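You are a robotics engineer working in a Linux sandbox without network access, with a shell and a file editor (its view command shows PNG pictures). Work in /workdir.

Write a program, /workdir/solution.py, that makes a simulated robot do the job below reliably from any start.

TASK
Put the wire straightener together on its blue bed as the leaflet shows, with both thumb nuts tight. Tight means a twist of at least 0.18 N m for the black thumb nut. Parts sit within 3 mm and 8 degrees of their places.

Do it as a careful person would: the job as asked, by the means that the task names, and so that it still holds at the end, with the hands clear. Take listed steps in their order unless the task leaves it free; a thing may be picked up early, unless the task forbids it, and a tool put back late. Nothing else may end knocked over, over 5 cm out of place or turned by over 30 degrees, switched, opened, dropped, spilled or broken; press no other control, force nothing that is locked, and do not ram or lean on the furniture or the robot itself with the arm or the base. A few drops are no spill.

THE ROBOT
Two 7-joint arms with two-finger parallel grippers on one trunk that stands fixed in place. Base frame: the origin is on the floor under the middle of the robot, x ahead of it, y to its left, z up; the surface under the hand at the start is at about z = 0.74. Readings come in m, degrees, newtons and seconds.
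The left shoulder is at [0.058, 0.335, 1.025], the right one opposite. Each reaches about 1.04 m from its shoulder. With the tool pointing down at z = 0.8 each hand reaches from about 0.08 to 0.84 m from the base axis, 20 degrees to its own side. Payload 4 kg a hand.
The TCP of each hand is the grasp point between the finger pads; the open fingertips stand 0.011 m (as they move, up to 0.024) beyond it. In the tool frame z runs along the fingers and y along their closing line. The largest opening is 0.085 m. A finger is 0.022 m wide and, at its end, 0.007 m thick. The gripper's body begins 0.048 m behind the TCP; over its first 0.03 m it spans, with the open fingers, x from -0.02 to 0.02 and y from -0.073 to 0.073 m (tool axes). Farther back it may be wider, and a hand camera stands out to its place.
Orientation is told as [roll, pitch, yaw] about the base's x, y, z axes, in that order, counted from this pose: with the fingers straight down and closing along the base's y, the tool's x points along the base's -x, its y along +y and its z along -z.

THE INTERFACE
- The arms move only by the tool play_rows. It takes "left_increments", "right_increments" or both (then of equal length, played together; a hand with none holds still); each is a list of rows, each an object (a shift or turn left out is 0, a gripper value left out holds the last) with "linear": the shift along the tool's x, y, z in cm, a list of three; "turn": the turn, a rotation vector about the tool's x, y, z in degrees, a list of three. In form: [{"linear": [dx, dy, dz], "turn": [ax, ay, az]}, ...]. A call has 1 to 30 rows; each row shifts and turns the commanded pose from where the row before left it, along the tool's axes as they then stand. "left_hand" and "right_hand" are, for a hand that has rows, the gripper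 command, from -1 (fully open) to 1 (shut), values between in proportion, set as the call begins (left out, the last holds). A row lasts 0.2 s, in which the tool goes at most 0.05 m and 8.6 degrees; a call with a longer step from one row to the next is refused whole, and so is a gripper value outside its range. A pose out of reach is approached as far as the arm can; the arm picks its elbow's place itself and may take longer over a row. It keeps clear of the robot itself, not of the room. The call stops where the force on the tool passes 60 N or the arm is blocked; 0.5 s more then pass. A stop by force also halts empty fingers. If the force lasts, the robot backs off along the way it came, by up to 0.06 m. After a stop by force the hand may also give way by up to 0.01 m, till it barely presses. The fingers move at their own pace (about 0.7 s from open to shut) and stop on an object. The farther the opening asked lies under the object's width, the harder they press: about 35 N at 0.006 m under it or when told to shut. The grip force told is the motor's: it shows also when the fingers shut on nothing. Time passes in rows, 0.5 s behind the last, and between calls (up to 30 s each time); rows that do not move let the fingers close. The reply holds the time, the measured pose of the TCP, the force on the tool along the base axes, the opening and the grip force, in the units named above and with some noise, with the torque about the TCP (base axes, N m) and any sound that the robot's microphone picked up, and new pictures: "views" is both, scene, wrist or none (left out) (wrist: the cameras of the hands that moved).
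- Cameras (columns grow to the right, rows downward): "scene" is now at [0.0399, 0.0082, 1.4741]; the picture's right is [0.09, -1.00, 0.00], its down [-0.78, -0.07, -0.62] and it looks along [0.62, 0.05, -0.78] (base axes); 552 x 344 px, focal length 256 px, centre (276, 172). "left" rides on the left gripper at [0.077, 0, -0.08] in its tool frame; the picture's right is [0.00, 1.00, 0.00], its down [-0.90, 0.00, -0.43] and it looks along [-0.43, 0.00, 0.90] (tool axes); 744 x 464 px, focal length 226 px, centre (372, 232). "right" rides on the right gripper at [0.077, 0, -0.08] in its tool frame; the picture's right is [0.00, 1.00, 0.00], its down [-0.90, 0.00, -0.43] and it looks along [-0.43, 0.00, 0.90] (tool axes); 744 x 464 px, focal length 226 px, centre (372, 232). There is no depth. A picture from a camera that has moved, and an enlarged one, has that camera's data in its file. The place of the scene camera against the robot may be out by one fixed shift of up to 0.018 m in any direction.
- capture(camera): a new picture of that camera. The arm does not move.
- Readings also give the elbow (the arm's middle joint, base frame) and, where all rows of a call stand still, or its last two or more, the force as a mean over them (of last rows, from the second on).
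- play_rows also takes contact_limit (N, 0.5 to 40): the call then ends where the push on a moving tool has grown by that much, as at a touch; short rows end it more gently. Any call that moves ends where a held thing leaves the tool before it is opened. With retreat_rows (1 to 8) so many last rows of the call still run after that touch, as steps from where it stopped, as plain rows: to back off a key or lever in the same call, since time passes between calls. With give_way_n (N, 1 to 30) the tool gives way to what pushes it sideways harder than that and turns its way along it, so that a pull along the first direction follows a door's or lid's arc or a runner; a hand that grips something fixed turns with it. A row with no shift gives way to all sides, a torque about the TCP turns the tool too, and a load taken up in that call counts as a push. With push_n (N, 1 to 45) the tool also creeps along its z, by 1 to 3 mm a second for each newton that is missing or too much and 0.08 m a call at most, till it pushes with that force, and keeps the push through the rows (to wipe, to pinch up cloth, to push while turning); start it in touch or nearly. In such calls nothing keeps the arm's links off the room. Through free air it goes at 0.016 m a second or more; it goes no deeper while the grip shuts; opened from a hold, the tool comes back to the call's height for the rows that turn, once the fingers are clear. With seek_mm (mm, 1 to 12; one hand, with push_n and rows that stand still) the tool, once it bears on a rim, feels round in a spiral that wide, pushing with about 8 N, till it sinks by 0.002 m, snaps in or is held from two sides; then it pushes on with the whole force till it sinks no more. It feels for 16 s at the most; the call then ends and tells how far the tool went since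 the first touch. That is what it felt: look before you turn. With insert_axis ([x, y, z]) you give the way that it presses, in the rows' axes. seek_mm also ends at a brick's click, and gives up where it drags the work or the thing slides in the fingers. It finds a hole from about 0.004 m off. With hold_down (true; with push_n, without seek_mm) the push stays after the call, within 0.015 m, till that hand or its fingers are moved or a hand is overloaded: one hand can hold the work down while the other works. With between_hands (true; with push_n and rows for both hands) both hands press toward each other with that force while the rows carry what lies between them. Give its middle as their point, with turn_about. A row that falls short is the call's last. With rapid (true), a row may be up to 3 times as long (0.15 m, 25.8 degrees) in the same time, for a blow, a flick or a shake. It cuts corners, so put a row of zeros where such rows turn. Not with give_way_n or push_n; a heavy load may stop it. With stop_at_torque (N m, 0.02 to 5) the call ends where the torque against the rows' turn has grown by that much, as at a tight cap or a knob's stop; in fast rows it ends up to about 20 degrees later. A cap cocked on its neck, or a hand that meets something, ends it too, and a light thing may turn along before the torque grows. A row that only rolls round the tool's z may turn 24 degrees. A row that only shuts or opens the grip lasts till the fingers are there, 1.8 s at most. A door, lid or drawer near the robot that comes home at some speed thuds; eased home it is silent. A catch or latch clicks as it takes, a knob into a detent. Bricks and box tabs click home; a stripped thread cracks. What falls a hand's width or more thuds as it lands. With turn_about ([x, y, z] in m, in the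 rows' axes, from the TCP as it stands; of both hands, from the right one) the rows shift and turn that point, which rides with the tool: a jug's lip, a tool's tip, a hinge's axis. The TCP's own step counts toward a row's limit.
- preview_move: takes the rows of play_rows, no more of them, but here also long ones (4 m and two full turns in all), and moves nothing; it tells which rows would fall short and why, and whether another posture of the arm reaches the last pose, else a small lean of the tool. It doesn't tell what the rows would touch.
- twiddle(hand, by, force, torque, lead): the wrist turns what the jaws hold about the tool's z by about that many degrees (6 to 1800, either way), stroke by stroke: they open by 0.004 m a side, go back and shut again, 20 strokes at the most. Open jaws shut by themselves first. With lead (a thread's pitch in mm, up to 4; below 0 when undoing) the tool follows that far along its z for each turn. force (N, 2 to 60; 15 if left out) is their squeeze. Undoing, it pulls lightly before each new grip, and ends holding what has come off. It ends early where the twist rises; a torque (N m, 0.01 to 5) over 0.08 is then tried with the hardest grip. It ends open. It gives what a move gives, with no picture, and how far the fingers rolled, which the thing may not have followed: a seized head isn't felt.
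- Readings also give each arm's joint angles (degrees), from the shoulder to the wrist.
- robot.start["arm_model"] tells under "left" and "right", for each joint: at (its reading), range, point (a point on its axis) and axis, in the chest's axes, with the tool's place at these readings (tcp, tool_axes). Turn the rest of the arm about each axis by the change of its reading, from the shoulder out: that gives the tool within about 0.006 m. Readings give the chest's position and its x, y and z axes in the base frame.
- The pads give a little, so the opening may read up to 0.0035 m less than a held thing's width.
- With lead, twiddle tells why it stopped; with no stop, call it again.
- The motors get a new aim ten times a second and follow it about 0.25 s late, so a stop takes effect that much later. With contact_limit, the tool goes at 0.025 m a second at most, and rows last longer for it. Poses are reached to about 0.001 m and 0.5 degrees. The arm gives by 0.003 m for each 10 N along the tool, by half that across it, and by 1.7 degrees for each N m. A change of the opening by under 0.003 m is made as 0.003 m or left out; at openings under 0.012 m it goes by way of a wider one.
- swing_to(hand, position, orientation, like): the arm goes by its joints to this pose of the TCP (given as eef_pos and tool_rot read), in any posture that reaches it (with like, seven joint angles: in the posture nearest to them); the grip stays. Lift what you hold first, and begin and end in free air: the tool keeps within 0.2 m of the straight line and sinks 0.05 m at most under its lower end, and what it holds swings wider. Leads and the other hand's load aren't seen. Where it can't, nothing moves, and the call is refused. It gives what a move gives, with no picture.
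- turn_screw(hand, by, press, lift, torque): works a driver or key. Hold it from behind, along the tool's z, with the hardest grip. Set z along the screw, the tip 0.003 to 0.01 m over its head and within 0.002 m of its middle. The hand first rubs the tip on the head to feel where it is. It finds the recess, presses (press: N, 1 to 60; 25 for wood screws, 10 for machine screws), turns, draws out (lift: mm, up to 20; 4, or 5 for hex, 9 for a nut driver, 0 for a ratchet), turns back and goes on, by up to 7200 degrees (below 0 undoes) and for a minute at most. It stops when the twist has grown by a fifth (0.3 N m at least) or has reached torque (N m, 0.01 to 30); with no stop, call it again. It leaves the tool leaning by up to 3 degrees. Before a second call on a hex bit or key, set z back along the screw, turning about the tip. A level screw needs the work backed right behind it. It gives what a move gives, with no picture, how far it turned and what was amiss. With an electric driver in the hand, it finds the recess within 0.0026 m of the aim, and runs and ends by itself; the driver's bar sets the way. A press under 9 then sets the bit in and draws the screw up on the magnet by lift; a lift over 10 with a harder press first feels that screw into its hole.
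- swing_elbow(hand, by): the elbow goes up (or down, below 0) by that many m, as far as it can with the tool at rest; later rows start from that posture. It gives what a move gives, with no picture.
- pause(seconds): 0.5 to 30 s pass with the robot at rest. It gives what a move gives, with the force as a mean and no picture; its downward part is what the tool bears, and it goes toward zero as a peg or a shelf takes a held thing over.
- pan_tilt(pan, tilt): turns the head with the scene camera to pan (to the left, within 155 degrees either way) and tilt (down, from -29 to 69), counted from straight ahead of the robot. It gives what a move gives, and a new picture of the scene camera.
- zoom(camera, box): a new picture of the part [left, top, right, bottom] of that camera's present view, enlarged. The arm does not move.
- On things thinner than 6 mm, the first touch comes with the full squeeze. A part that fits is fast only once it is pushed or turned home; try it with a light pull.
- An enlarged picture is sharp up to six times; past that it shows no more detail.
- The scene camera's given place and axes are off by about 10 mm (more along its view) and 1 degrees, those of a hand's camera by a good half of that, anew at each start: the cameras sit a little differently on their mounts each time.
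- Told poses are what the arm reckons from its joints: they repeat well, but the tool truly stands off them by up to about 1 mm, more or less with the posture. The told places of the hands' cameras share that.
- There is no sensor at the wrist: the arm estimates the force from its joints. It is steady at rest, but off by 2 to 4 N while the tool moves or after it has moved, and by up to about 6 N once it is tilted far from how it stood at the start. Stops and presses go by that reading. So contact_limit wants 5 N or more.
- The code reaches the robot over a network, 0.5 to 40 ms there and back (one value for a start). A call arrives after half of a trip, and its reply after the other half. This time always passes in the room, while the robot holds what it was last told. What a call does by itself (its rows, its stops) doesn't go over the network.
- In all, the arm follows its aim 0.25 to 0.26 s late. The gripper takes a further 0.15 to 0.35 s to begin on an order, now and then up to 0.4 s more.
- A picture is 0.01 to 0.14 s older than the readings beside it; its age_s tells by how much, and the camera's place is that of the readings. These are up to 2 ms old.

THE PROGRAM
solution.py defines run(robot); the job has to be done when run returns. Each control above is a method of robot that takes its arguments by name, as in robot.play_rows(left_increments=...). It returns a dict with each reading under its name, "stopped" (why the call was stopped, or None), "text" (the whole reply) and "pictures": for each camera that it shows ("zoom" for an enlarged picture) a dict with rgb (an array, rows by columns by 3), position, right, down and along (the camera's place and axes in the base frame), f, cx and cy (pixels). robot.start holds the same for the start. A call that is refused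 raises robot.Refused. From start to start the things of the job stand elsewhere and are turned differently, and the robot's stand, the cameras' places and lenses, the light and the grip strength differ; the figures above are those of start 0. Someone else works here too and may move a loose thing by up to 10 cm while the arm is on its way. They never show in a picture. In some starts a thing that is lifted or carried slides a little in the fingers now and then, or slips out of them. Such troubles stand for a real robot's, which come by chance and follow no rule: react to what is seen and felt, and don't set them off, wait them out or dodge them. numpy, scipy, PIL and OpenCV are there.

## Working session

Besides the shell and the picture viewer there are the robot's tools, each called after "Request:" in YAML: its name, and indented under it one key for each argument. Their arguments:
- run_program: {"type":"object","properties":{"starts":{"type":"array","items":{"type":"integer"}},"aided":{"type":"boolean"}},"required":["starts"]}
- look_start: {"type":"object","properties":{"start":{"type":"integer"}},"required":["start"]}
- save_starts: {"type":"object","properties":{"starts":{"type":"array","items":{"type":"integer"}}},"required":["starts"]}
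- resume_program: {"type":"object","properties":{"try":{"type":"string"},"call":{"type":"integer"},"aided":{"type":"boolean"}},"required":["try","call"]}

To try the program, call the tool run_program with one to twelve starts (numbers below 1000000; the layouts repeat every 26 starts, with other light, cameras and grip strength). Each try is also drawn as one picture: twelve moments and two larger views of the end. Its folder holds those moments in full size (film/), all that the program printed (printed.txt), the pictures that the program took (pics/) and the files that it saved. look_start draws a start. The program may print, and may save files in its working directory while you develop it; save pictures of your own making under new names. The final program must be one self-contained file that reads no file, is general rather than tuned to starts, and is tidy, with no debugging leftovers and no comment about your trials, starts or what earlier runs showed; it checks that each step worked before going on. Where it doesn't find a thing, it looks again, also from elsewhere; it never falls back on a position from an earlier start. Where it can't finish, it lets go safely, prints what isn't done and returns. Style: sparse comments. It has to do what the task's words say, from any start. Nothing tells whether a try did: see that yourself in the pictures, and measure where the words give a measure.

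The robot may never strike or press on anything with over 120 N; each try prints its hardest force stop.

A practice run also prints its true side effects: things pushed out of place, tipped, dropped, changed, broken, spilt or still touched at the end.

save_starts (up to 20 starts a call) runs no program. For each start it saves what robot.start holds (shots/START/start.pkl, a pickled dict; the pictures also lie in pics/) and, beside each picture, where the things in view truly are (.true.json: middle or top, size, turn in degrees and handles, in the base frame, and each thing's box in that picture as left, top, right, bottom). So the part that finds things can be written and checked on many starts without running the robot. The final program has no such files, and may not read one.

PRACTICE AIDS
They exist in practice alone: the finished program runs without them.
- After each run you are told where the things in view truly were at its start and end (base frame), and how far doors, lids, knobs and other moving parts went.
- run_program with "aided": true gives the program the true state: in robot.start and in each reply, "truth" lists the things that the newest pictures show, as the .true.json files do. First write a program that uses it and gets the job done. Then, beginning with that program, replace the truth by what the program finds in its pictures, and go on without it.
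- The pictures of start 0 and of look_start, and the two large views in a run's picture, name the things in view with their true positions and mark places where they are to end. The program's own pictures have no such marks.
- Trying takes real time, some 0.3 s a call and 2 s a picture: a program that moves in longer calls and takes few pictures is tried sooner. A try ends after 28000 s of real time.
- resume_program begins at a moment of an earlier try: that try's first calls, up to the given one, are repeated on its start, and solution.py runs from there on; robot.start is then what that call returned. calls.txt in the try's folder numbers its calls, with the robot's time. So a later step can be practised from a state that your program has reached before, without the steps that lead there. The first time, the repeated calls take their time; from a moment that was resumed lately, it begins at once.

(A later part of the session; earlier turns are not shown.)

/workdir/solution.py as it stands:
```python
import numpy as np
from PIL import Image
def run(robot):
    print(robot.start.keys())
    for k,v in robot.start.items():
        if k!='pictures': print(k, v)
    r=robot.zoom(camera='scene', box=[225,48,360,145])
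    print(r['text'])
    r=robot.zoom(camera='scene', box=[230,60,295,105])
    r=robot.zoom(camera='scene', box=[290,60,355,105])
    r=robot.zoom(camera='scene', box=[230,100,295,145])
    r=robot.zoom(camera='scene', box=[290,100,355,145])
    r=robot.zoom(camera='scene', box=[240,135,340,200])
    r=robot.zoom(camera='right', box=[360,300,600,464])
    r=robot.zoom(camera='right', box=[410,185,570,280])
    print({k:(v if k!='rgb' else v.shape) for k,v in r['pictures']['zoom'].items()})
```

View /workdir/pics/scenes.png

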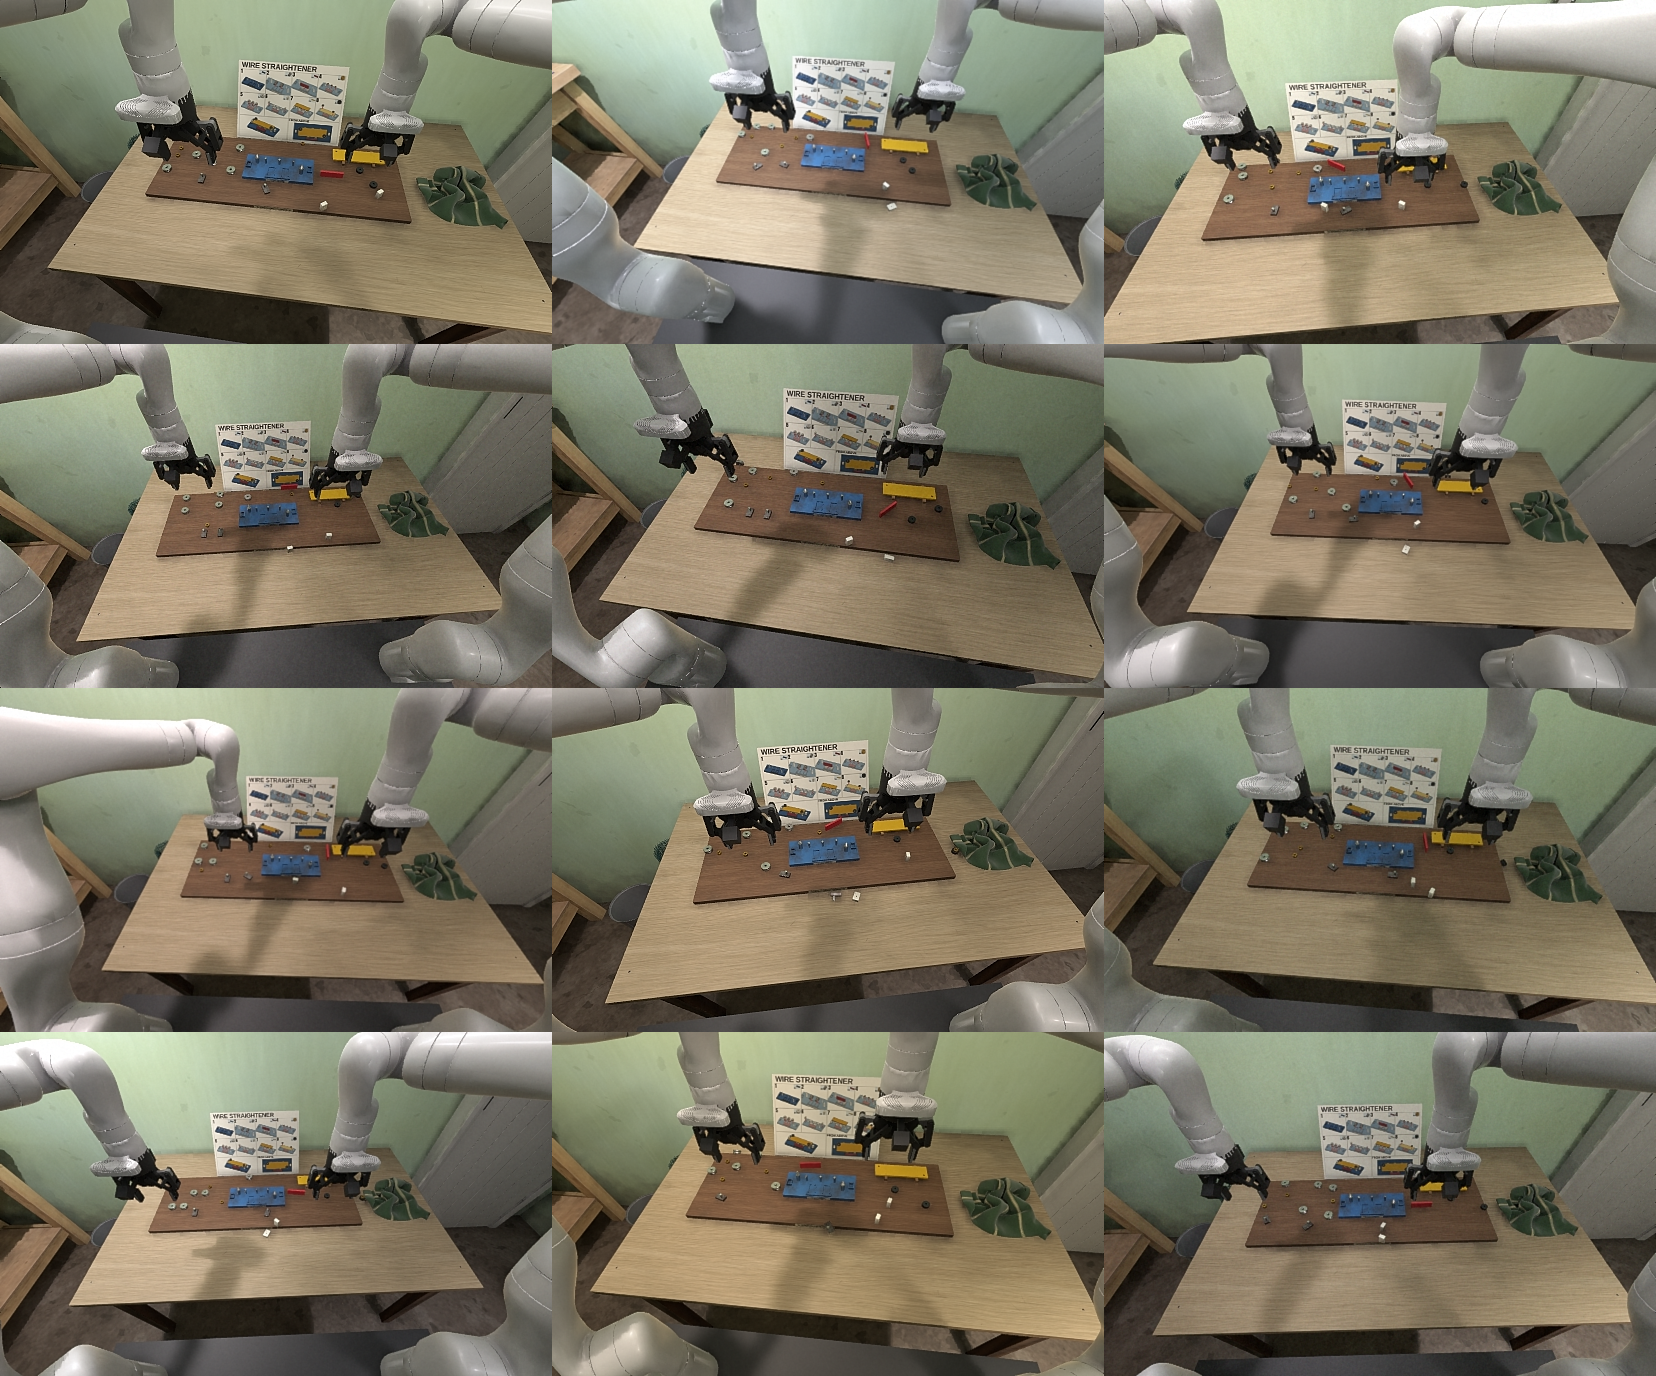

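```bash
mkdir -p /workdir/dev; cd /workdir; cat > dev/base0.py <<'EOF'
import numpy as np, time, pickle, os
from scipy.spatial.transform import Rotation as Rot
R0=np.diag([-1.,1,-1])
def rpy2R(rpy): return Rot.from_euler('xyz',rpy,degrees=True).as_matrix()@R0
def R2rpy(R): return Rot.from_matrix(R@R0.T).as_euler('xyz',degrees=True)
class Bot:
    def __init__(s,robot):
        s.r=robot; s.last=robot.start
        s.cmd={h:s.pose(h) for h in('left','right')}
    def pose(s,h): return np.array(s.last[h+'_eef_pos']),rpy2R(s.last[h+'_tool_rot'])
    def rows(s,p0,Ra,p1,Rb,step=0.04,astep=8,n=None):
        rv=Rot.from_matrix(Ra.T@Rb).as_rotvec()
        n=n or max(1,int(np.ceil(max(np.linalg.norm(p1-p0)/step,np.degrees(np.linalg.norm(rv))/astep))))
        out=[];R=Ra
        for i in range(n):
            out.append({'linear':(R.T@(p1-p0)/n*100).tolist(),'turn':np.degrees(rv/n).tolist()})
            R=R@Rot.from_rotvec(rv/n).as_matrix()
        return out
    def move(s,h,p,R=None,grip=None,step=0.04,**kw):
        p0,Ra=s.pose(h); p=np.array(p,float); R=Ra if R is None else R
        rows=s.rows(p0,Ra,p,R,step)
        for i in range(0,len(rows),30):
            a={h+'_increments':rows[i:i+30]}
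            if grip is not None: a[h+'_hand']=grip
            s.last=s.r.play_rows(**a,**kw)
        q,Q=s.pose(h)
        print(h,'t',s.last['time'],'err mm',np.round((q-p)*1000,2),'deg',np.round(np.degrees(Rot.from_matrix(Q@R.T).as_rotvec()),2),s.last['stopped'],'F',s.last[h+'_contact_force'],'w',s.last[h+'_gripper_width'],'J',s.last[h+'_joint angles'])
        return s.last
    def zoom_at(s,h,P,half,pic=None):
        p,R=s.pose(h)
        c=p+R@np.array([0.077,0,-0.08]); 
        right=R@np.array([0,1,0.]);down=R@np.array([-0.9026,0,-0.4305]);al=R@np.array([-0.4305,0,0.9026])
        d=np.array(P)-c; f=s.r.start['pictures'][h]['f']
        u=372+f*d@right/(d@al); v=232+f*d@down/(d@al)
        w=max(62,f*half/(d@al)); hh=w*464/744
        u=np.clip(u,w,744-w); v=np.clip(v,hh,464-hh)
        return s.r.zoom(camera=h,box=[int(u-w),int(v-hh),int(u+w),int(v+hh)])
EOF
cat dev/base0.py > solution.py; cat >> solution.py <<'EOF'
def run(robot):
    print(os.getcwd(), os.listdir('.'), os.path.exists('/workdir/dev'))
    b=Bot(robot)
    t=time.time()
    r=b.move('right',[0.62,0.0,0.95],rpy2R([0,-50,0]),views='wrist')
    print(r['text']); print(time.time()-t)
    for box in ([186,60,558,292],[186,180,558,412]):
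        r=robot.zoom(camera='right',box=box)
    print(r['text']); print(time.time()-t)
    r=b.move('right',[0.58,0.01,0.87],rpy2R([0,0,0]),views='wrist')
    b.zoom_at('right',[0.605,0.01,0.775],0.07)
    b.zoom_at('right',[0.605,0.09,0.775],0.06)
    b.zoom_at('right',[0.605,-0.07,0.775],0.06)
    r=b.move('right',[0.50,-0.14,0.83],rpy2R([0,0,0]),views='wrist')
    b.zoom_at('right',[0.488,-0.133,0.771],0.02)
    b.zoom_at('right',[0.533,-0.154,0.773],0.02)
    b.zoom_at('right',[0.524,-0.058,0.773],0.02)
    r=b.move('right',[0.58,-0.4,0.83],rpy2R([0,0,0]),views='wrist')
    b.zoom_at('right',[0.558,-0.4,0.766],0.02)
    r=b.move('right',[0.70,-0.28,0.86],rpy2R([0,0,0]),views='wrist')
    b.zoom_at('right',[0.70,-0.28,0.773],0.11)
    r=b.move('right',[0.79,-0.334,0.82],rpy2R([0,0,0]),views='wrist')
    b.zoom_at('right',[0.809,-0.334,0.748],0.02)
    r=b.move('left',[0.57,0.36,0.82],rpy2R([0,0,0]),views='wrist')
    b.zoom_at('left',[0.576,0.335,0.765],0.02)
    b.zoom_at('left',[0.57,0.383,0.763],0.02)
    print(time.time()-t)
EOF
```

```text
(no output)
```

Request:
run_program:
  starts: [0]

```text
start 0: the program ran to its end; ended at 16 s after 20 calls; force stops 0; side effects: none; picture: runs/003_start0/film.png
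truly, at the start (base frame, m): slide block middle [0.488, -0.133, 0.771], turned 35.0 degrees; white wire guide middle [0.533, -0.154, 0.773], turned 31.0 degrees; slide block middle [0.539, 0.257, 0.771], turned -144.0 degrees; white wire guide middle [0.524, -0.058, 0.773], turned -36.0 degrees; brass spacer middle [0.683, 0.225, 0.763], turned 75.0 degrees; brass spacer middle [0.565, 0.43, 0.763], turned -16.0 degrees; brass spacer middle [0.57, 0.383, 0.763], turned 136.0 degrees; grooved roller middle [0.706, 0.129, 0.765], turned -104.0 degrees; grooved roller middle [0.576, 0.335, 0.765], turned 3.0 degrees; grooved roller middle [0.66, 0.433, 0.765], turned 92.0 degrees; grooved roller middle [0.696, 0.331, 0.765], turned 156.0 degrees; grooved roller middle [0.724, 0.384, 0.765], turned -15.0 degrees; red setting bar middle [0.721, 0.033, 0.771], turned -161.0 degrees; yellow keeper plate middle [0.7, -0.28, 0.773], turned -90.0 degrees; black thumb nut middle [0.809, -0.334, 0.748], turned 75.0 degrees; black thumb nut middle [0.558, -0.4, 0.766], turned 163.0 degrees
truly, at the end (base frame, m): slide block middle [0.488, -0.133, 0.771], turned 35.0 degrees; white wire guide middle [0.533, -0.154, 0.773], turned 31.0 degrees; slide block middle [0.539, 0.257, 0.771], turned -144.0 degrees; white wire guide middle [0.524, -0.058, 0.773], turned -36.0 degrees; brass spacer middle [0.565, 0.43, 0.763], turned -16.0 degrees; brass spacer middle [0.57, 0.383, 0.763], turned 136.0 degrees; grooved roller middle [0.706, 0.129, 0.765], turned -104.0 degrees; grooved roller middle [0.662, 0.364, 0.765], turned 5.0 degrees; grooved roller middle [0.66, 0.433, 0.765], turned 92.0 degrees; grooved roller middle [0.696, 0.331, 0.765], turned 156.0 degrees; grooved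 roller middle [0.724, 0.384, 0.765], turned -15.0 degrees; red setting bar middle [0.721, 0.033, 0.771], turned -161.0 degrees; yellow keeper plate middle [0.7, -0.28, 0.773], turned -90.0 degrees; black thumb nut middle [0.809, -0.334, 0.748], turned 75.0 degrees; black thumb nut middle [0.558, -0.4, 0.766], turned 163.0 degrees; green cloth middle [0.593, -0.612, 0.759], its own corners [[0.691, -0.692, 0.741], [0.601, -0.553, 0.744], [0.635, -0.521, 0.758], [0.461, -0.714, 0.741]], 31% lying open
/workdir/runs/003_start0 ['.link', 'solution.py', 'printed.txt', 'pics'] True
right t 2.4 err mm [-0.4  0.2  0.1] deg [-0.13  0.3  -0.15] None F [-1.2, -0.5, -0.2] w 0.0852 J [42.4, 34.9, -4.8, 99.7, 82.7, 36.1, 66.9]
time: 2.4
left_eef_pos: [0.491, 0.2328, 1.002]
left_tool_rot: [0.0, 0.0, 0.1]
left_contact_force: [-1.6, -0.4, 0.4]
left_wrist_torque: [-0.02, -0.34, 0.18]
left_gripper_width: 0.0852
left_grasp_force: 0.1
left_joint angles: [-20.6, 28.9, -51.6, 88.4, 23.2, 74.0, 145.9]
left_elbow: [0.2429, 0.4069, 1.396]
right_eef_pos: [0.6196, 0.0002, 0.9501]
right_tool_rot: [-0.2, -49.7, 0.0]
right_contact_force: [-1.2, -0.5, -0.2]
right_wrist_torque: [0.14, -0.13, -0.01]
right_gripper_width: 0.0852
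right_grasp_force: 0.1
right_joint angles: [42.4, 34.9, -4.8, 99.7, 82.7, 36.1, 66.9]
right_elbow: [0.2409, -0.1719, 1.37]
right joints allow a turn about the tool's z of: [360.0, -110.0]
chest position: [0.0001, 0.0001, 1.0249]
chest axes: [[1.0, 0.0, 0.0], [0.0, 1.0, 0.0], [0.0, 0.0, 1.0]]
head pan, tilt: [4.9, 51.5]
2.1760287284851074
2.00 times; it has an f, cx and cy of its own
3.2279489040374756
right t 4.6 err mm [0.1 0.7 0.9] deg [ 0.1 -0.2  0.2] None F [-0.2, 0.2, 1.8] w 0.0852 J [18.2, 56.0, -37.2, 58.7, 31.6, 73.9, 129.5]
right t 6.5 err mm [ 0.2 -0.9 -0.8] deg [ 0.  -0.2  0.1] None F [0.2, 0.0, 1.3] w 0.0852 J [-0.4, 43.8, -38.4, 96.5, 33.5, 51.4, 128.5]
right t 8.6 err mm [-0.1 -0.2 -1.1] deg [ 0.3  0.1 -0.2] None F [-0.1, 0.7, -0.6] w 0.0852 J [-30.4, 49.2, -40.4, 86.2, 35.0, 57.8, 160.6]
right t 11.0 err mm [-0.7  0.3 -0.7] deg [-0.3 -0.   0.1] None F [-0.8, 0.9, -0.4] w 0.0852 J [-9.3, 59.9, -38.5, 52.7, 33.9, 76.6, 158.7]
right t 13.0 err mm [-6.2  3.2  1.9] deg [-0.1 -0.   0.1] None F [0.8, 0.5, -0.2] w 0.0852 J [-3.2, 80.1, -56.2, 9.9, 55.2, 94.3, 175.1]
left t 15.6 err mm [ 1.3 -0.8  0.7] deg [0. 0. 0.] None F [-2.2, -0.8, -1.1] w 0.0852 J [-27.0, 49.1, -41.4, 89.5, 37.1, 55.8, 153.9]
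21.298246383666992
```

```bash
cd /workdir; ls runs/003_start0/pics/*.png
```

```text
runs/003_start0/pics/000_left.png
runs/003_start0/pics/000_right.png
runs/003_start0/pics/000_scene.png
runs/003_start0/pics/001_right.png
runs/003_start0/pics/002_zoom.png
runs/003_start0/pics/003_zoom.png
runs/003_start0/pics/004_right.png
runs/003_start0/pics/005_zoom.png
runs/003_start0/pics/006_zoom.png
runs/003_start0/pics/007_zoom.png
runs/003_start0/pics/008_right.png
runs/003_start0/pics/010_zoom.png
runs/003_start0/pics/011_zoom.png
runs/003_start0/pics/012_zoom.png
runs/003_start0/pics/013_right.png
runs/003_start0/pics/014_zoom.png
runs/003_start0/pics/015_right.png
runs/003_start0/pics/016_zoom.png
runs/003_start0/pics/017_right.png
runs/003_start0/pics/019_zoom.png
runs/003_start0/pics/020_left.png
runs/003_start0/pics/021_zoom.png
runs/003_start0/pics/022_zoom.png
```

View /workdir/runs/003_start0/pics/001_right.png

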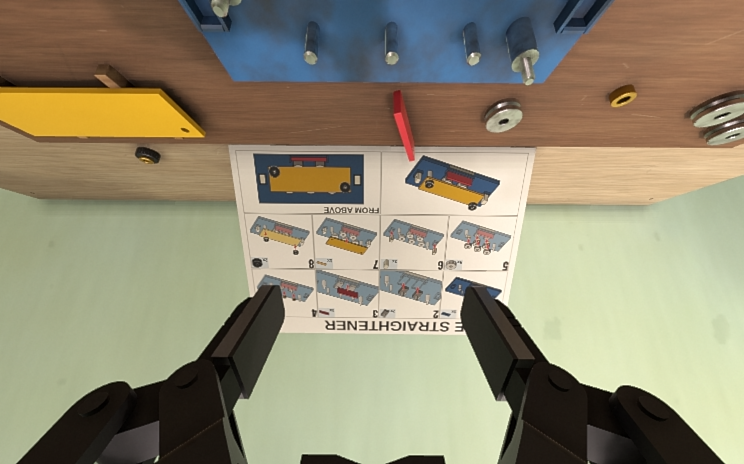

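```bash
cd /workdir; cat > dev/mont.py <<'EOF'
import sys
from PIL import Image, ImageDraw
def mont(files,out,cols=2,scale=1.0,rot=0):
    ims=[Image.open(f).convert('RGB') for f in files]
    w=int(max(i.width for i in ims)*scale);h=int(max(i.height for i in ims)*scale)
    W=Image.new('RGB',(w*cols,h*((len(ims)+cols-1)//cols)))
    for k,(im,f) in enumerate(zip(ims,files)):
        if rot: im=im.rotate(rot)
        im=im.resize((int(im.width*scale),int(im.height*scale)),Image.LANCZOS)
        ImageDraw.Draw(im).text((3,3),f.split('/')[-1],fill=(255,255,0))
        W.paste(im,(w*(k%cols),h*(k//cols)))
    W.save(out)
if __name__=='__main__':
    mont(sys.argv[5:],sys.argv[1],int(sys.argv[2]),float(sys.argv[3]),int(sys.argv[4]))
EOF
P=runs/003_start0/pics; python3 dev/mont.py pics/m1.png 2 1 0 $P/004_right.png $P/005_zoom.png $P/006_zoom.png $P/007_zoom.png;  python3 dev/mont.py pics/m2.png 3 0.7 0 $P/010_zoom.png $P/011_zoom.png $P/012_zoom.png $P/014_zoom.png $P/016_zoom.png $P/019_zoom.png $P/020_left.png $P/021_zoom.png $P/022_zoom.png
```

```text
(no output)
```

View /workdir/pics/m1.png

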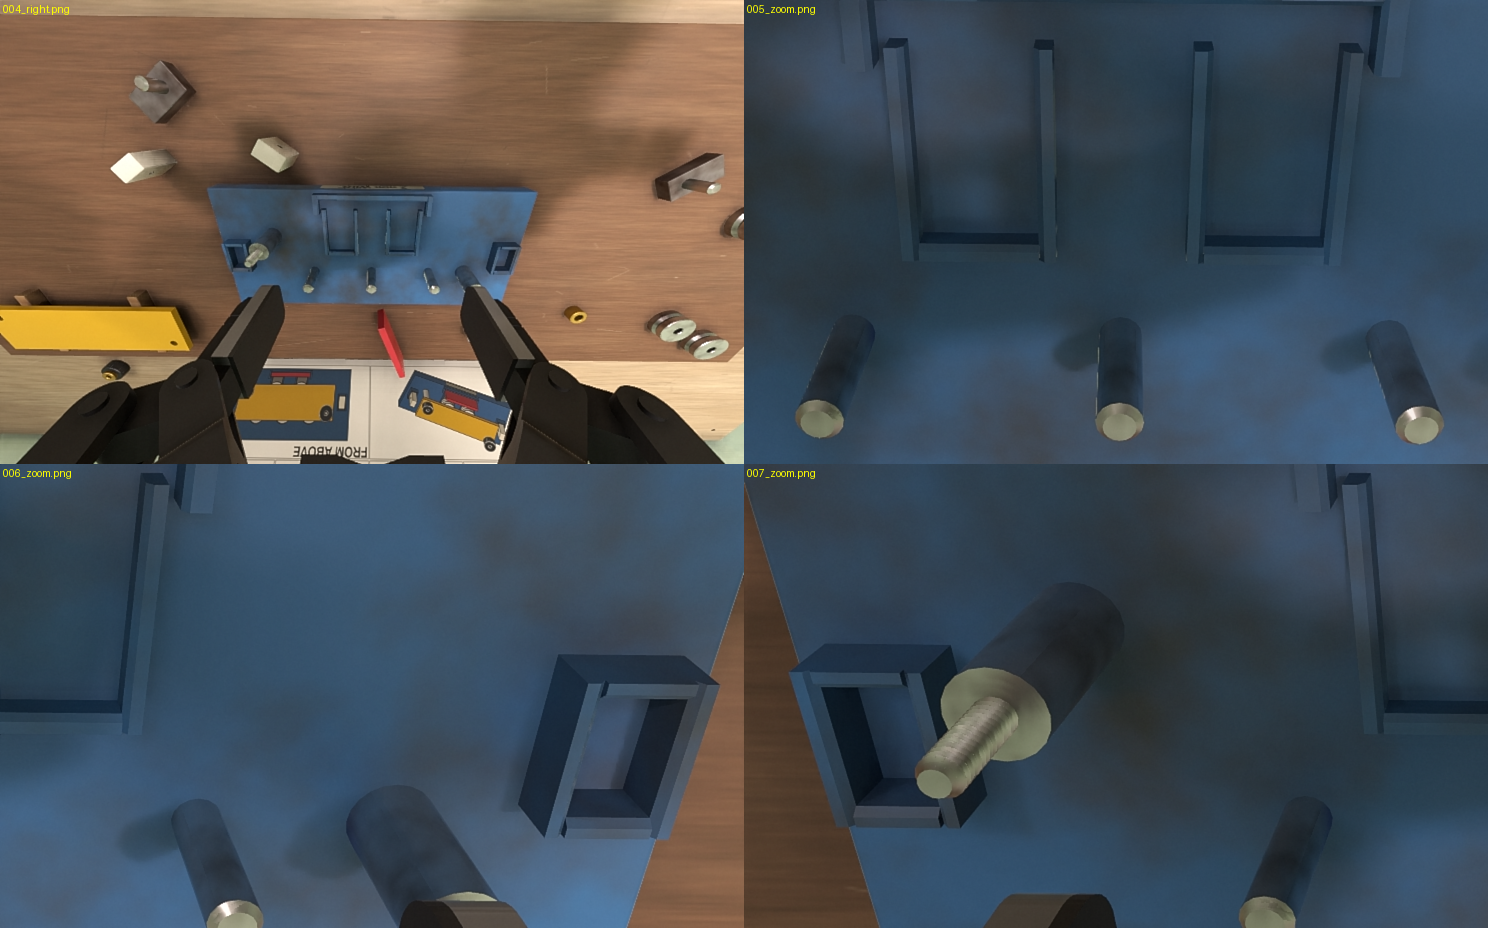

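View /workdir/pics/m2.png

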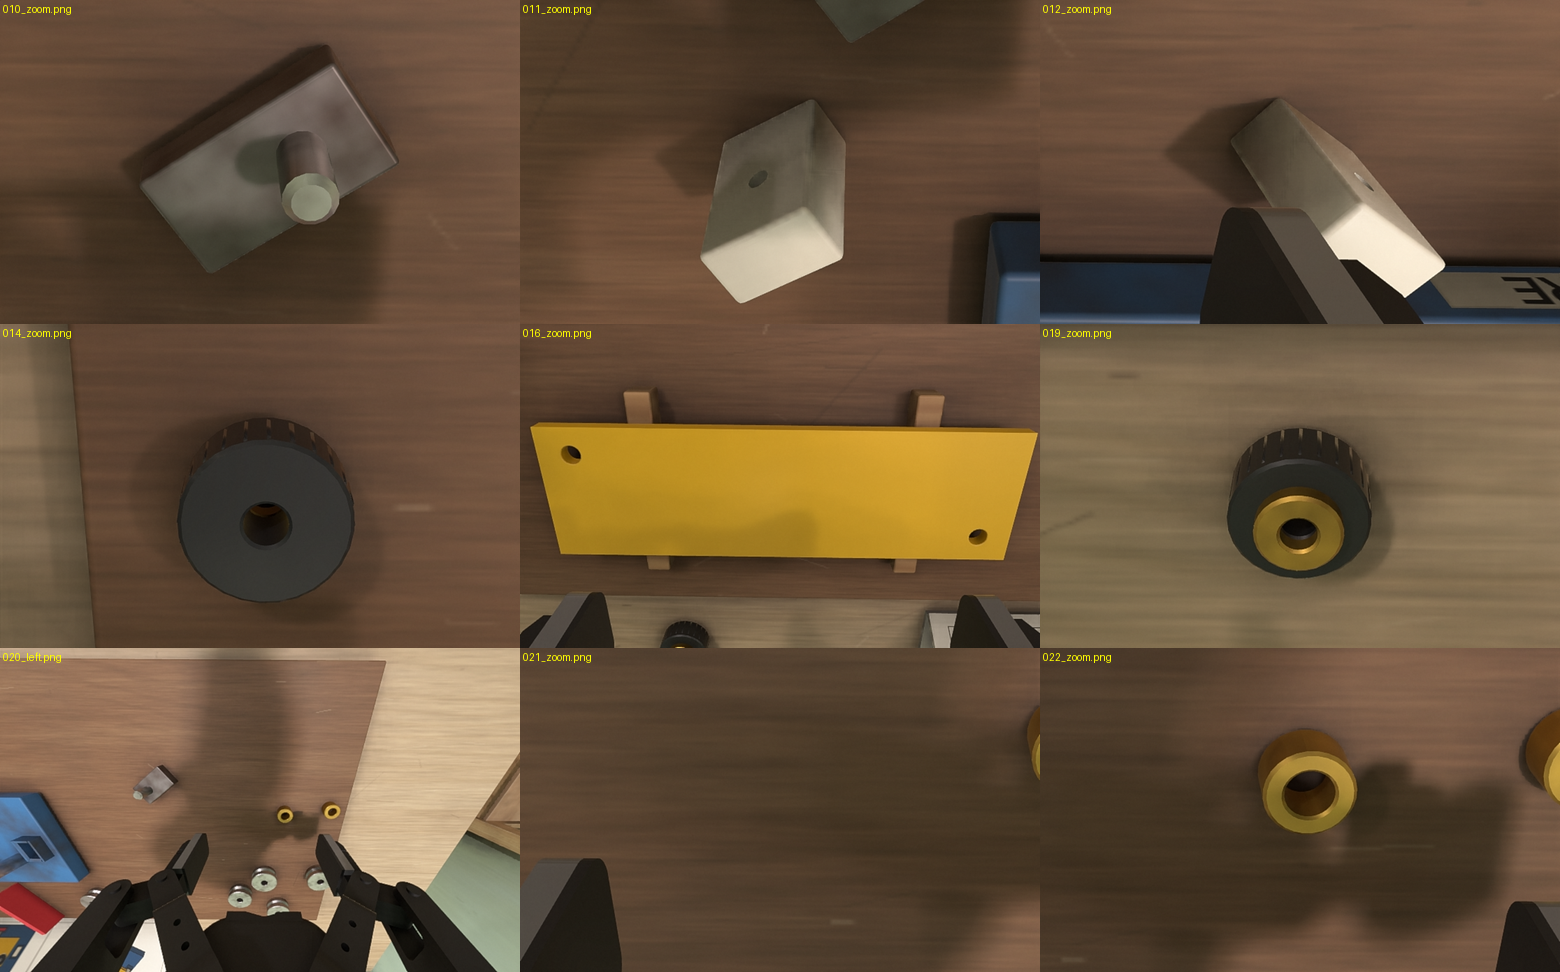

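```bash
cd /workdir; cat dev/base0.py > solution.py; cat >> solution.py <<'EOF'
def run(robot):
    b=Bot(robot)
    r=b.move('right',[0.70,0.0,1.0],rpy2R([0,-50,0]),views='wrist')
    for box in ([186,40,372,156],[372,40,558,156],[186,130,310,208],[280,130,404,208],[370,130,494,208],[460,130,584,208],[186,195,310,273],[280,195,404,273],[370,195,494,273],[460,195,584,273]):
        r=robot.zoom(camera='right',box=box)
EOF
```

```text
(no output)
```

Request:
run_program:
  starts: [0]

```text
start 0: the program ran to its end; ended at 3 s after 11 calls; force stops 0; side effects: none; picture: runs/004_start0/film.png
truly, at the start (base frame, m): slide block middle [0.488, -0.133, 0.771], turned 35.0 degrees; white wire guide middle [0.533, -0.154, 0.773], turned 31.0 degrees; slide block middle [0.539, 0.257, 0.771], turned -144.0 degrees; white wire guide middle [0.524, -0.058, 0.773], turned -36.0 degrees; brass spacer middle [0.683, 0.225, 0.763], turned 75.0 degrees; brass spacer middle [0.565, 0.43, 0.763], turned -16.0 degrees; brass spacer middle [0.57, 0.383, 0.763], turned 136.0 degrees; grooved roller middle [0.706, 0.129, 0.765], turned -104.0 degrees; grooved roller middle [0.576, 0.335, 0.765], turned 3.0 degrees; grooved roller middle [0.66, 0.433, 0.765], turned 92.0 degrees; grooved roller middle [0.696, 0.331, 0.765], turned 156.0 degrees; grooved roller middle [0.724, 0.384, 0.765], turned -15.0 degrees; red setting bar middle [0.721, 0.033, 0.771], turned -161.0 degrees; yellow keeper plate middle [0.7, -0.28, 0.773], turned -90.0 degrees; black thumb nut middle [0.809, -0.334, 0.748], turned 75.0 degrees; black thumb nut middle [0.558, -0.4, 0.766], turned 163.0 degrees
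truly, at the end (base frame, m): slide block middle [0.488, -0.133, 0.771], turned 35.0 degrees; white wire guide middle [0.533, -0.154, 0.773], turned 31.0 degrees; slide block middle [0.539, 0.257, 0.771], turned -144.0 degrees; white wire guide middle [0.524, -0.058, 0.773], turned -36.0 degrees; brass spacer middle [0.683, 0.225, 0.763], turned 75.0 degrees; brass spacer middle [0.565, 0.43, 0.763], turned -16.0 degrees; brass spacer middle [0.57, 0.383, 0.763], turned 136.0 degrees; grooved roller middle [0.706, 0.129, 0.765], turned -104.0 degrees; grooved roller middle [0.576, 0.335, 0.765], turned 3.0 degrees; grooved roller middle [0.66, 0.433, 0.765], turned 92.0 degrees; grooved roller middle [0.696, 0.331, 0.765], turned 156.0 degrees; grooved roller middle [0.724, 0.384, 0.765], turned -15.0 degrees; red setting bar middle [0.721, 0.033, 0.771], turned -161.0 degrees; yellow keeper plate middle [0.7, -0.28, 0.773], turned -90.0 degrees; black thumb nut middle [0.809, -0.334, 0.748], turned 75.0 degrees; black thumb nut middle [0.558, -0.4, 0.766], turned 163.0 degrees
right t 2.0 err mm [-0.1 -0.3  0.6] deg [-0.06  0.2   0.12] None F [-1.7, 0.5, 1.0] w 0.0852 J [22.8, 40.1, -28.2, 83.4, 80.3, 46.2, 87.1]
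```

```bash
cd /workdir; R=$(ls -d runs/* | tail -1); echo $R; python3 dev/mont.py pics/m1.png 3 0.75 180 $(ls $R/pics/*.png | tail -11)
```

```text
runs/004_start0
```

View /workdir/pics/m1.png

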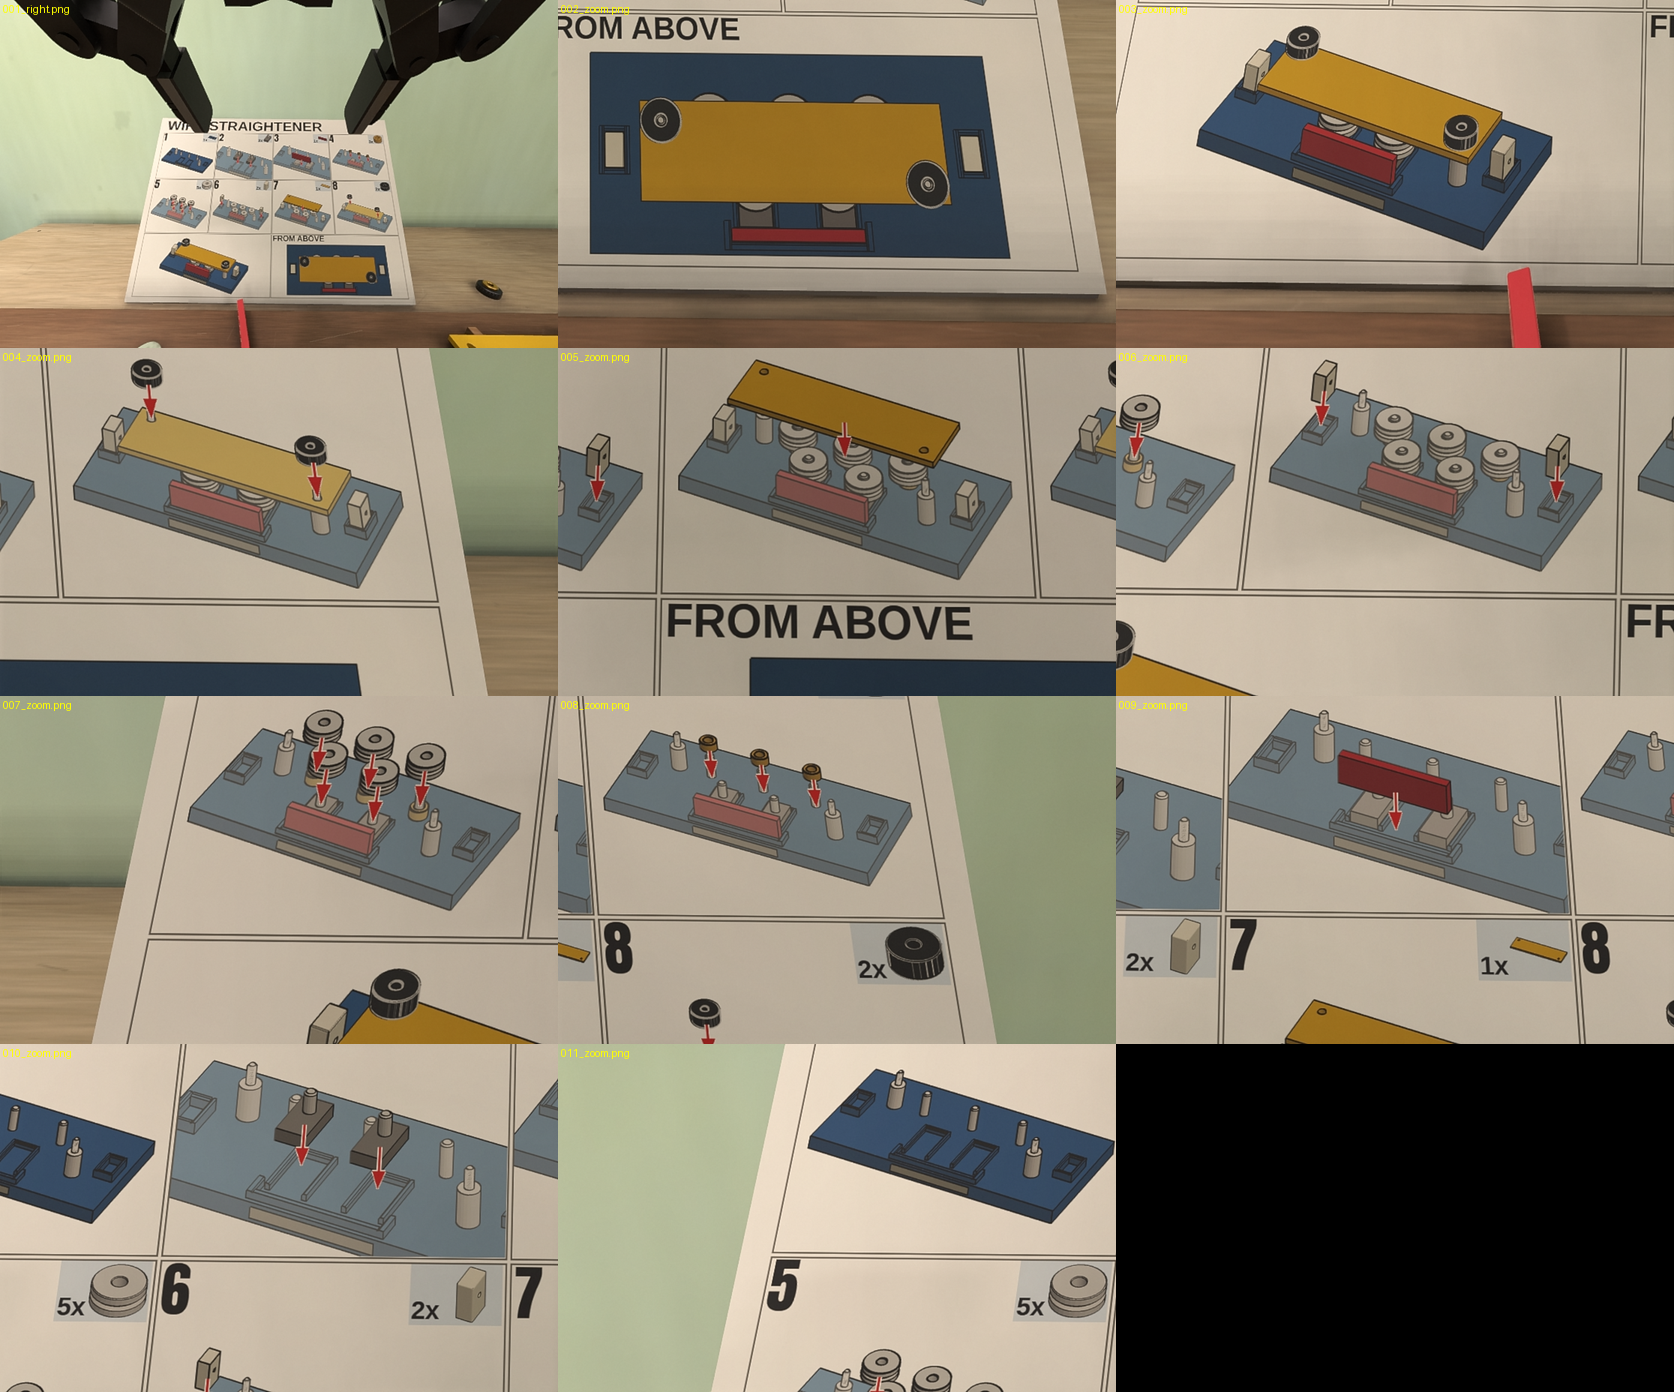

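```bash
cd /workdir; python3 -c "
import pickle,numpy as np
for i in range(13):
    s=pickle.load(open(f'shots/{i}/start.pkl','rb'))
    print(i,s['chest position'],s['head pan, tilt'],s['left_eef_pos'],s['left_tool_rot'],s['right_eef_pos'],s['right_tool_rot'],[ (k,p['f'],p['rgb'].shape[:2]) for k,p in s['pictures'].items()],s['left_joint angles'])
"; pip list 2>/dev/null | head -30
cat dev/base0.py > solution.py; cat >> solution.py <<'EOF'
def run(robot):
    b=Bot(robot)
    def show(tag): 
        print(tag,b.last['time'],b.last['right_eef_pos'],b.last['right_tool_rot'],b.last['right_contact_force'],b.last['right_gripper_width'])
    b.move('right',[0.58,-0.05,0.90],rpy2R([0,0,0])); show('a')
    for i in range(3):
        b.last=robot.pause(seconds=0.5); show('pause')
    for i in range(3):
        b.last=robot.play_rows(right_increments=[{'linear':[0,0,0]}]); show('zero')
    for d in (0.03,0.03,0.03,-0.03,-0.03,-0.03,0.1,0.1,-0.1,-0.1):
        b.last=robot.play_rows(right_increments=[{'linear':[0,d,0]}]); show(f'y{d}')
    for d in (0.05,0.05,0.05,-0.05,-0.05,-0.05):
        b.last=robot.play_rows(right_increments=[{'linear':[d,0,0]}]); show(f'x{d}')
    for d in (1,1,1,-1,-1,-1):
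        b.last=robot.play_rows(right_increments=[{'linear':[0,0,d]}]); show(f'z{d}')
    for d in (4,4,-4,-4):
        b.last=robot.play_rows(right_increments=[{'linear':[0,d,0]}]); show(f'y{d}')
    print(robot.preview_move(right_increments=[{'linear':[-40,0,0]}]))
    print(robot.preview_move(right_increments=[{'turn':[0,0,-170]}]))
    print(robot.preview_move(right_increments=[{'turn':[0,0,170]}]))
    views=[([0.62,0.01,0.90],[0,0,0]),([0.62,-0.06,0.87],[0,0,0]),([0.62,0.07,0.87],[0,0,0]),([0.62,0.01,0.88],[0,0,45]),([0.62,0.01,0.88],[0,0,90]),([0.61,0.0,0.88],[0,0,135]),([0.59,0.0,0.88],[0,0,180]),([0.62,0.01,0.88],[0,0,90]),([0.62,0.01,0.88],[0,0,0]),([0.62,0.01,0.88],[0,0,-40]),([0.63,0.01,0.87],[0,-25,0]),([0.61,0.01,0.87],[25,0,0]),([0.58,-0.02,0.87],[0,20,0])]
    for p,r in views:
        b.move('right',p,rpy2R(r))
        b.last=robot.pause(seconds=0.5)
        robot.capture(camera='right')
        b.zoom_at('right',[0.605,-0.055,0.78],0.085)
        b.zoom_at('right',[0.605,0.075,0.78],0.085)
EOF
```

```text
0 [0.0001, 0.0, 1.0249] [4.9, 51.5] [0.491, 0.2326, 1.0021] [0.0, 0.0, 0.1] [0.5074, -0.1958, 1.0531] [0.0, -0.2, 0.0] [('scene', 256.5, (344, 552)), ('right', 226.5, (464, 744)), ('left', 226.5, (464, 744))] [-20.5, 28.9, -51.6, 88.4, 23.2, 74.0, 145.9]
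1 [0.0001, 0.0001, 1.0248] [7.0, 48.5] [0.4076, 0.2123, 1.1075] [-0.1, 0.0, 0.1] [0.5165, -0.1704, 1.0396] [0.0, 0.0, 0.0] [('scene', 266.3, (344, 552)), ('right', 226.5, (464, 744)), ('left', 226.5, (464, 744))] [1.4, 8.4, -20.2, 86.7, 2.8, 85.5, 158.3]
2 [0.0001, 0.0001, 1.0248] [6.4, 53.5] [0.4098, 0.2073, 1.0977] [-0.1, 0.0, 0.1] [0.515, -0.172, 1.04] [0.1, 0.1, 0.0] [('scene', 221.5, (344, 552)), ('right', 226.5, (464, 744)), ('left', 226.5, (464, 744))] [1.6, 9.0, -20.9, 87.8, 3.2, 83.8, 157.4]
3 [0.0001, -0.0, 1.0247] [-4.6, 45.3] [0.4878, 0.2405, 1.0675] [0.0, -0.1, -0.2] [0.4455, -0.1132, 1.0336] [0.0, 0.0, 0.0] [('scene', 265.4, (344, 552)), ('right', 226.5, (464, 744)), ('left', 226.5, (464, 744))] [-6.8, 19.6, -26.8, 80.9, 8.9, 81.4, 160.2]
4 [0.0, 0.0, 1.0249] [-3.3, 52.2] [0.4957, 0.2225, 1.0605] [0.0, 0.0, 0.0] [0.4267, -0.1709, 1.0662] [0.0, 0.0, 0.0] [('scene', 209.6, (344, 552)), ('right', 226.5, (464, 744)), ('left', 226.5, (464, 744))] [-11.8, 23.9, -39.5, 79.3, 15.0, 82.2, 152.8]
5 [0.0, 0.0001, 1.0247] [7.5, 53.2] [0.4177, 0.3488, 1.0722] [0.0, -0.1, 0.2] [0.5342, -0.1001, 1.018] [0.0, 0.0, -0.1] [('scene', 254.9, (344, 552)), ('right', 226.5, (464, 744)), ('left', 226.5, (464, 744))] [-60.1, 33.3, -93.8, 92.8, 33.3, 89.6, 145.2]
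6 [-0.0, 0.0002, 1.0249] [2.4, 53.7] [0.5066, 0.1964, 1.0148] [0.0, -0.1, 0.0] [0.4232, -0.1799, 1.0693] [0.0, -0.1, 0.0] [('scene', 217.4, (344, 552)), ('right', 226.5, (464, 744)), ('left', 226.5, (464, 744))] [-11.9, 29.9, -46.4, 82.1, 21.8, 77.1, 144.5]
7 [-0.0001, 0.0001, 1.0247] [2.0, 48.9] [0.5226, 0.1499, 1.0036] [0.0, 0.0, 0.1] [0.4165, -0.1947, 1.1053] [0.0, 0.0, 0.0] [('scene', 212.8, (344, 552)), ('right', 226.5, (464, 744)), ('left', 226.5, (464, 744))] [0.1, 32.0, -36.1, 77.3, 18.7, 76.6, 143.6]
8 [0.0001, 0.0001, 1.0247] [-5.8, 50.8] [0.4406, 0.1317, 1.0662] [0.0, 0.0, 0.0] [0.4248, -0.1762, 1.086] [0.0, 0.0, 0.0] [('scene', 256.8, (344, 552)), ('right', 226.5, (464, 744)), ('left', 226.5, (464, 744))] [9.1, 18.5, -25.8, 82.5, 8.0, 80.9, 145.0]
9 [-0.0, -0.0003, 1.0249] [3.6, 50.4] [0.4127, 0.2028, 1.1086] [0.0, 0.0, 0.0] [0.4351, -0.1486, 1.0934] [0.0, 0.0, 0.0] [('scene', 260.3, (344, 552)), ('right', 226.5, (464, 744)), ('left', 226.5, (464, 744))] [2.3, 9.5, -21.0, 85.2, 3.4, 85.9, 156.7]
10 [-0.0, -0.0, 1.0249] [-2.8, 49.6] [0.4508, 0.3045, 1.0534] [-0.1, -0.1, 0.1] [0.4267, -0.1716, 1.0653] [0.1, -0.1, 0.0] [('scene', 212.6, (344, 552)), ('right', 226.5, (464, 744)), ('left', 226.5, (464, 744))] [-45.9, 29.0, -77.1, 90.3, 28.4, 83.3, 147.0]
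11 [-0.0, 0.0, 1.0247] [6.0, 51.4] [0.4684, 0.2757, 1.0542] [0.0, -0.1, 0.1] [0.4544, -0.0707, 1.0997] [0.0, 0.0, 0.0] [('scene', 269.2, (344, 552)), ('right', 226.5, (464, 744)), ('left', 226.5, (464, 744))] [-35.9, 27.7, -67.6, 86.7, 25.7, 82.7, 147.3]
12 [-0.0001, 0.0, 1.0249] [-1.0, 50.0] [0.478, 0.3265, 1.0248] [0.0, -0.1, 0.1] [0.4365, -0.1444, 1.0573] [0.0, 0.0, 0.0] [('scene', 241.7, (344, 552)), ('right', 226.5, (464, 744)), ('left', 226.5, (464, 744))] [-43.5, 32.1, -71.0, 89.7, 30.7, 80.2, 149.8]
```

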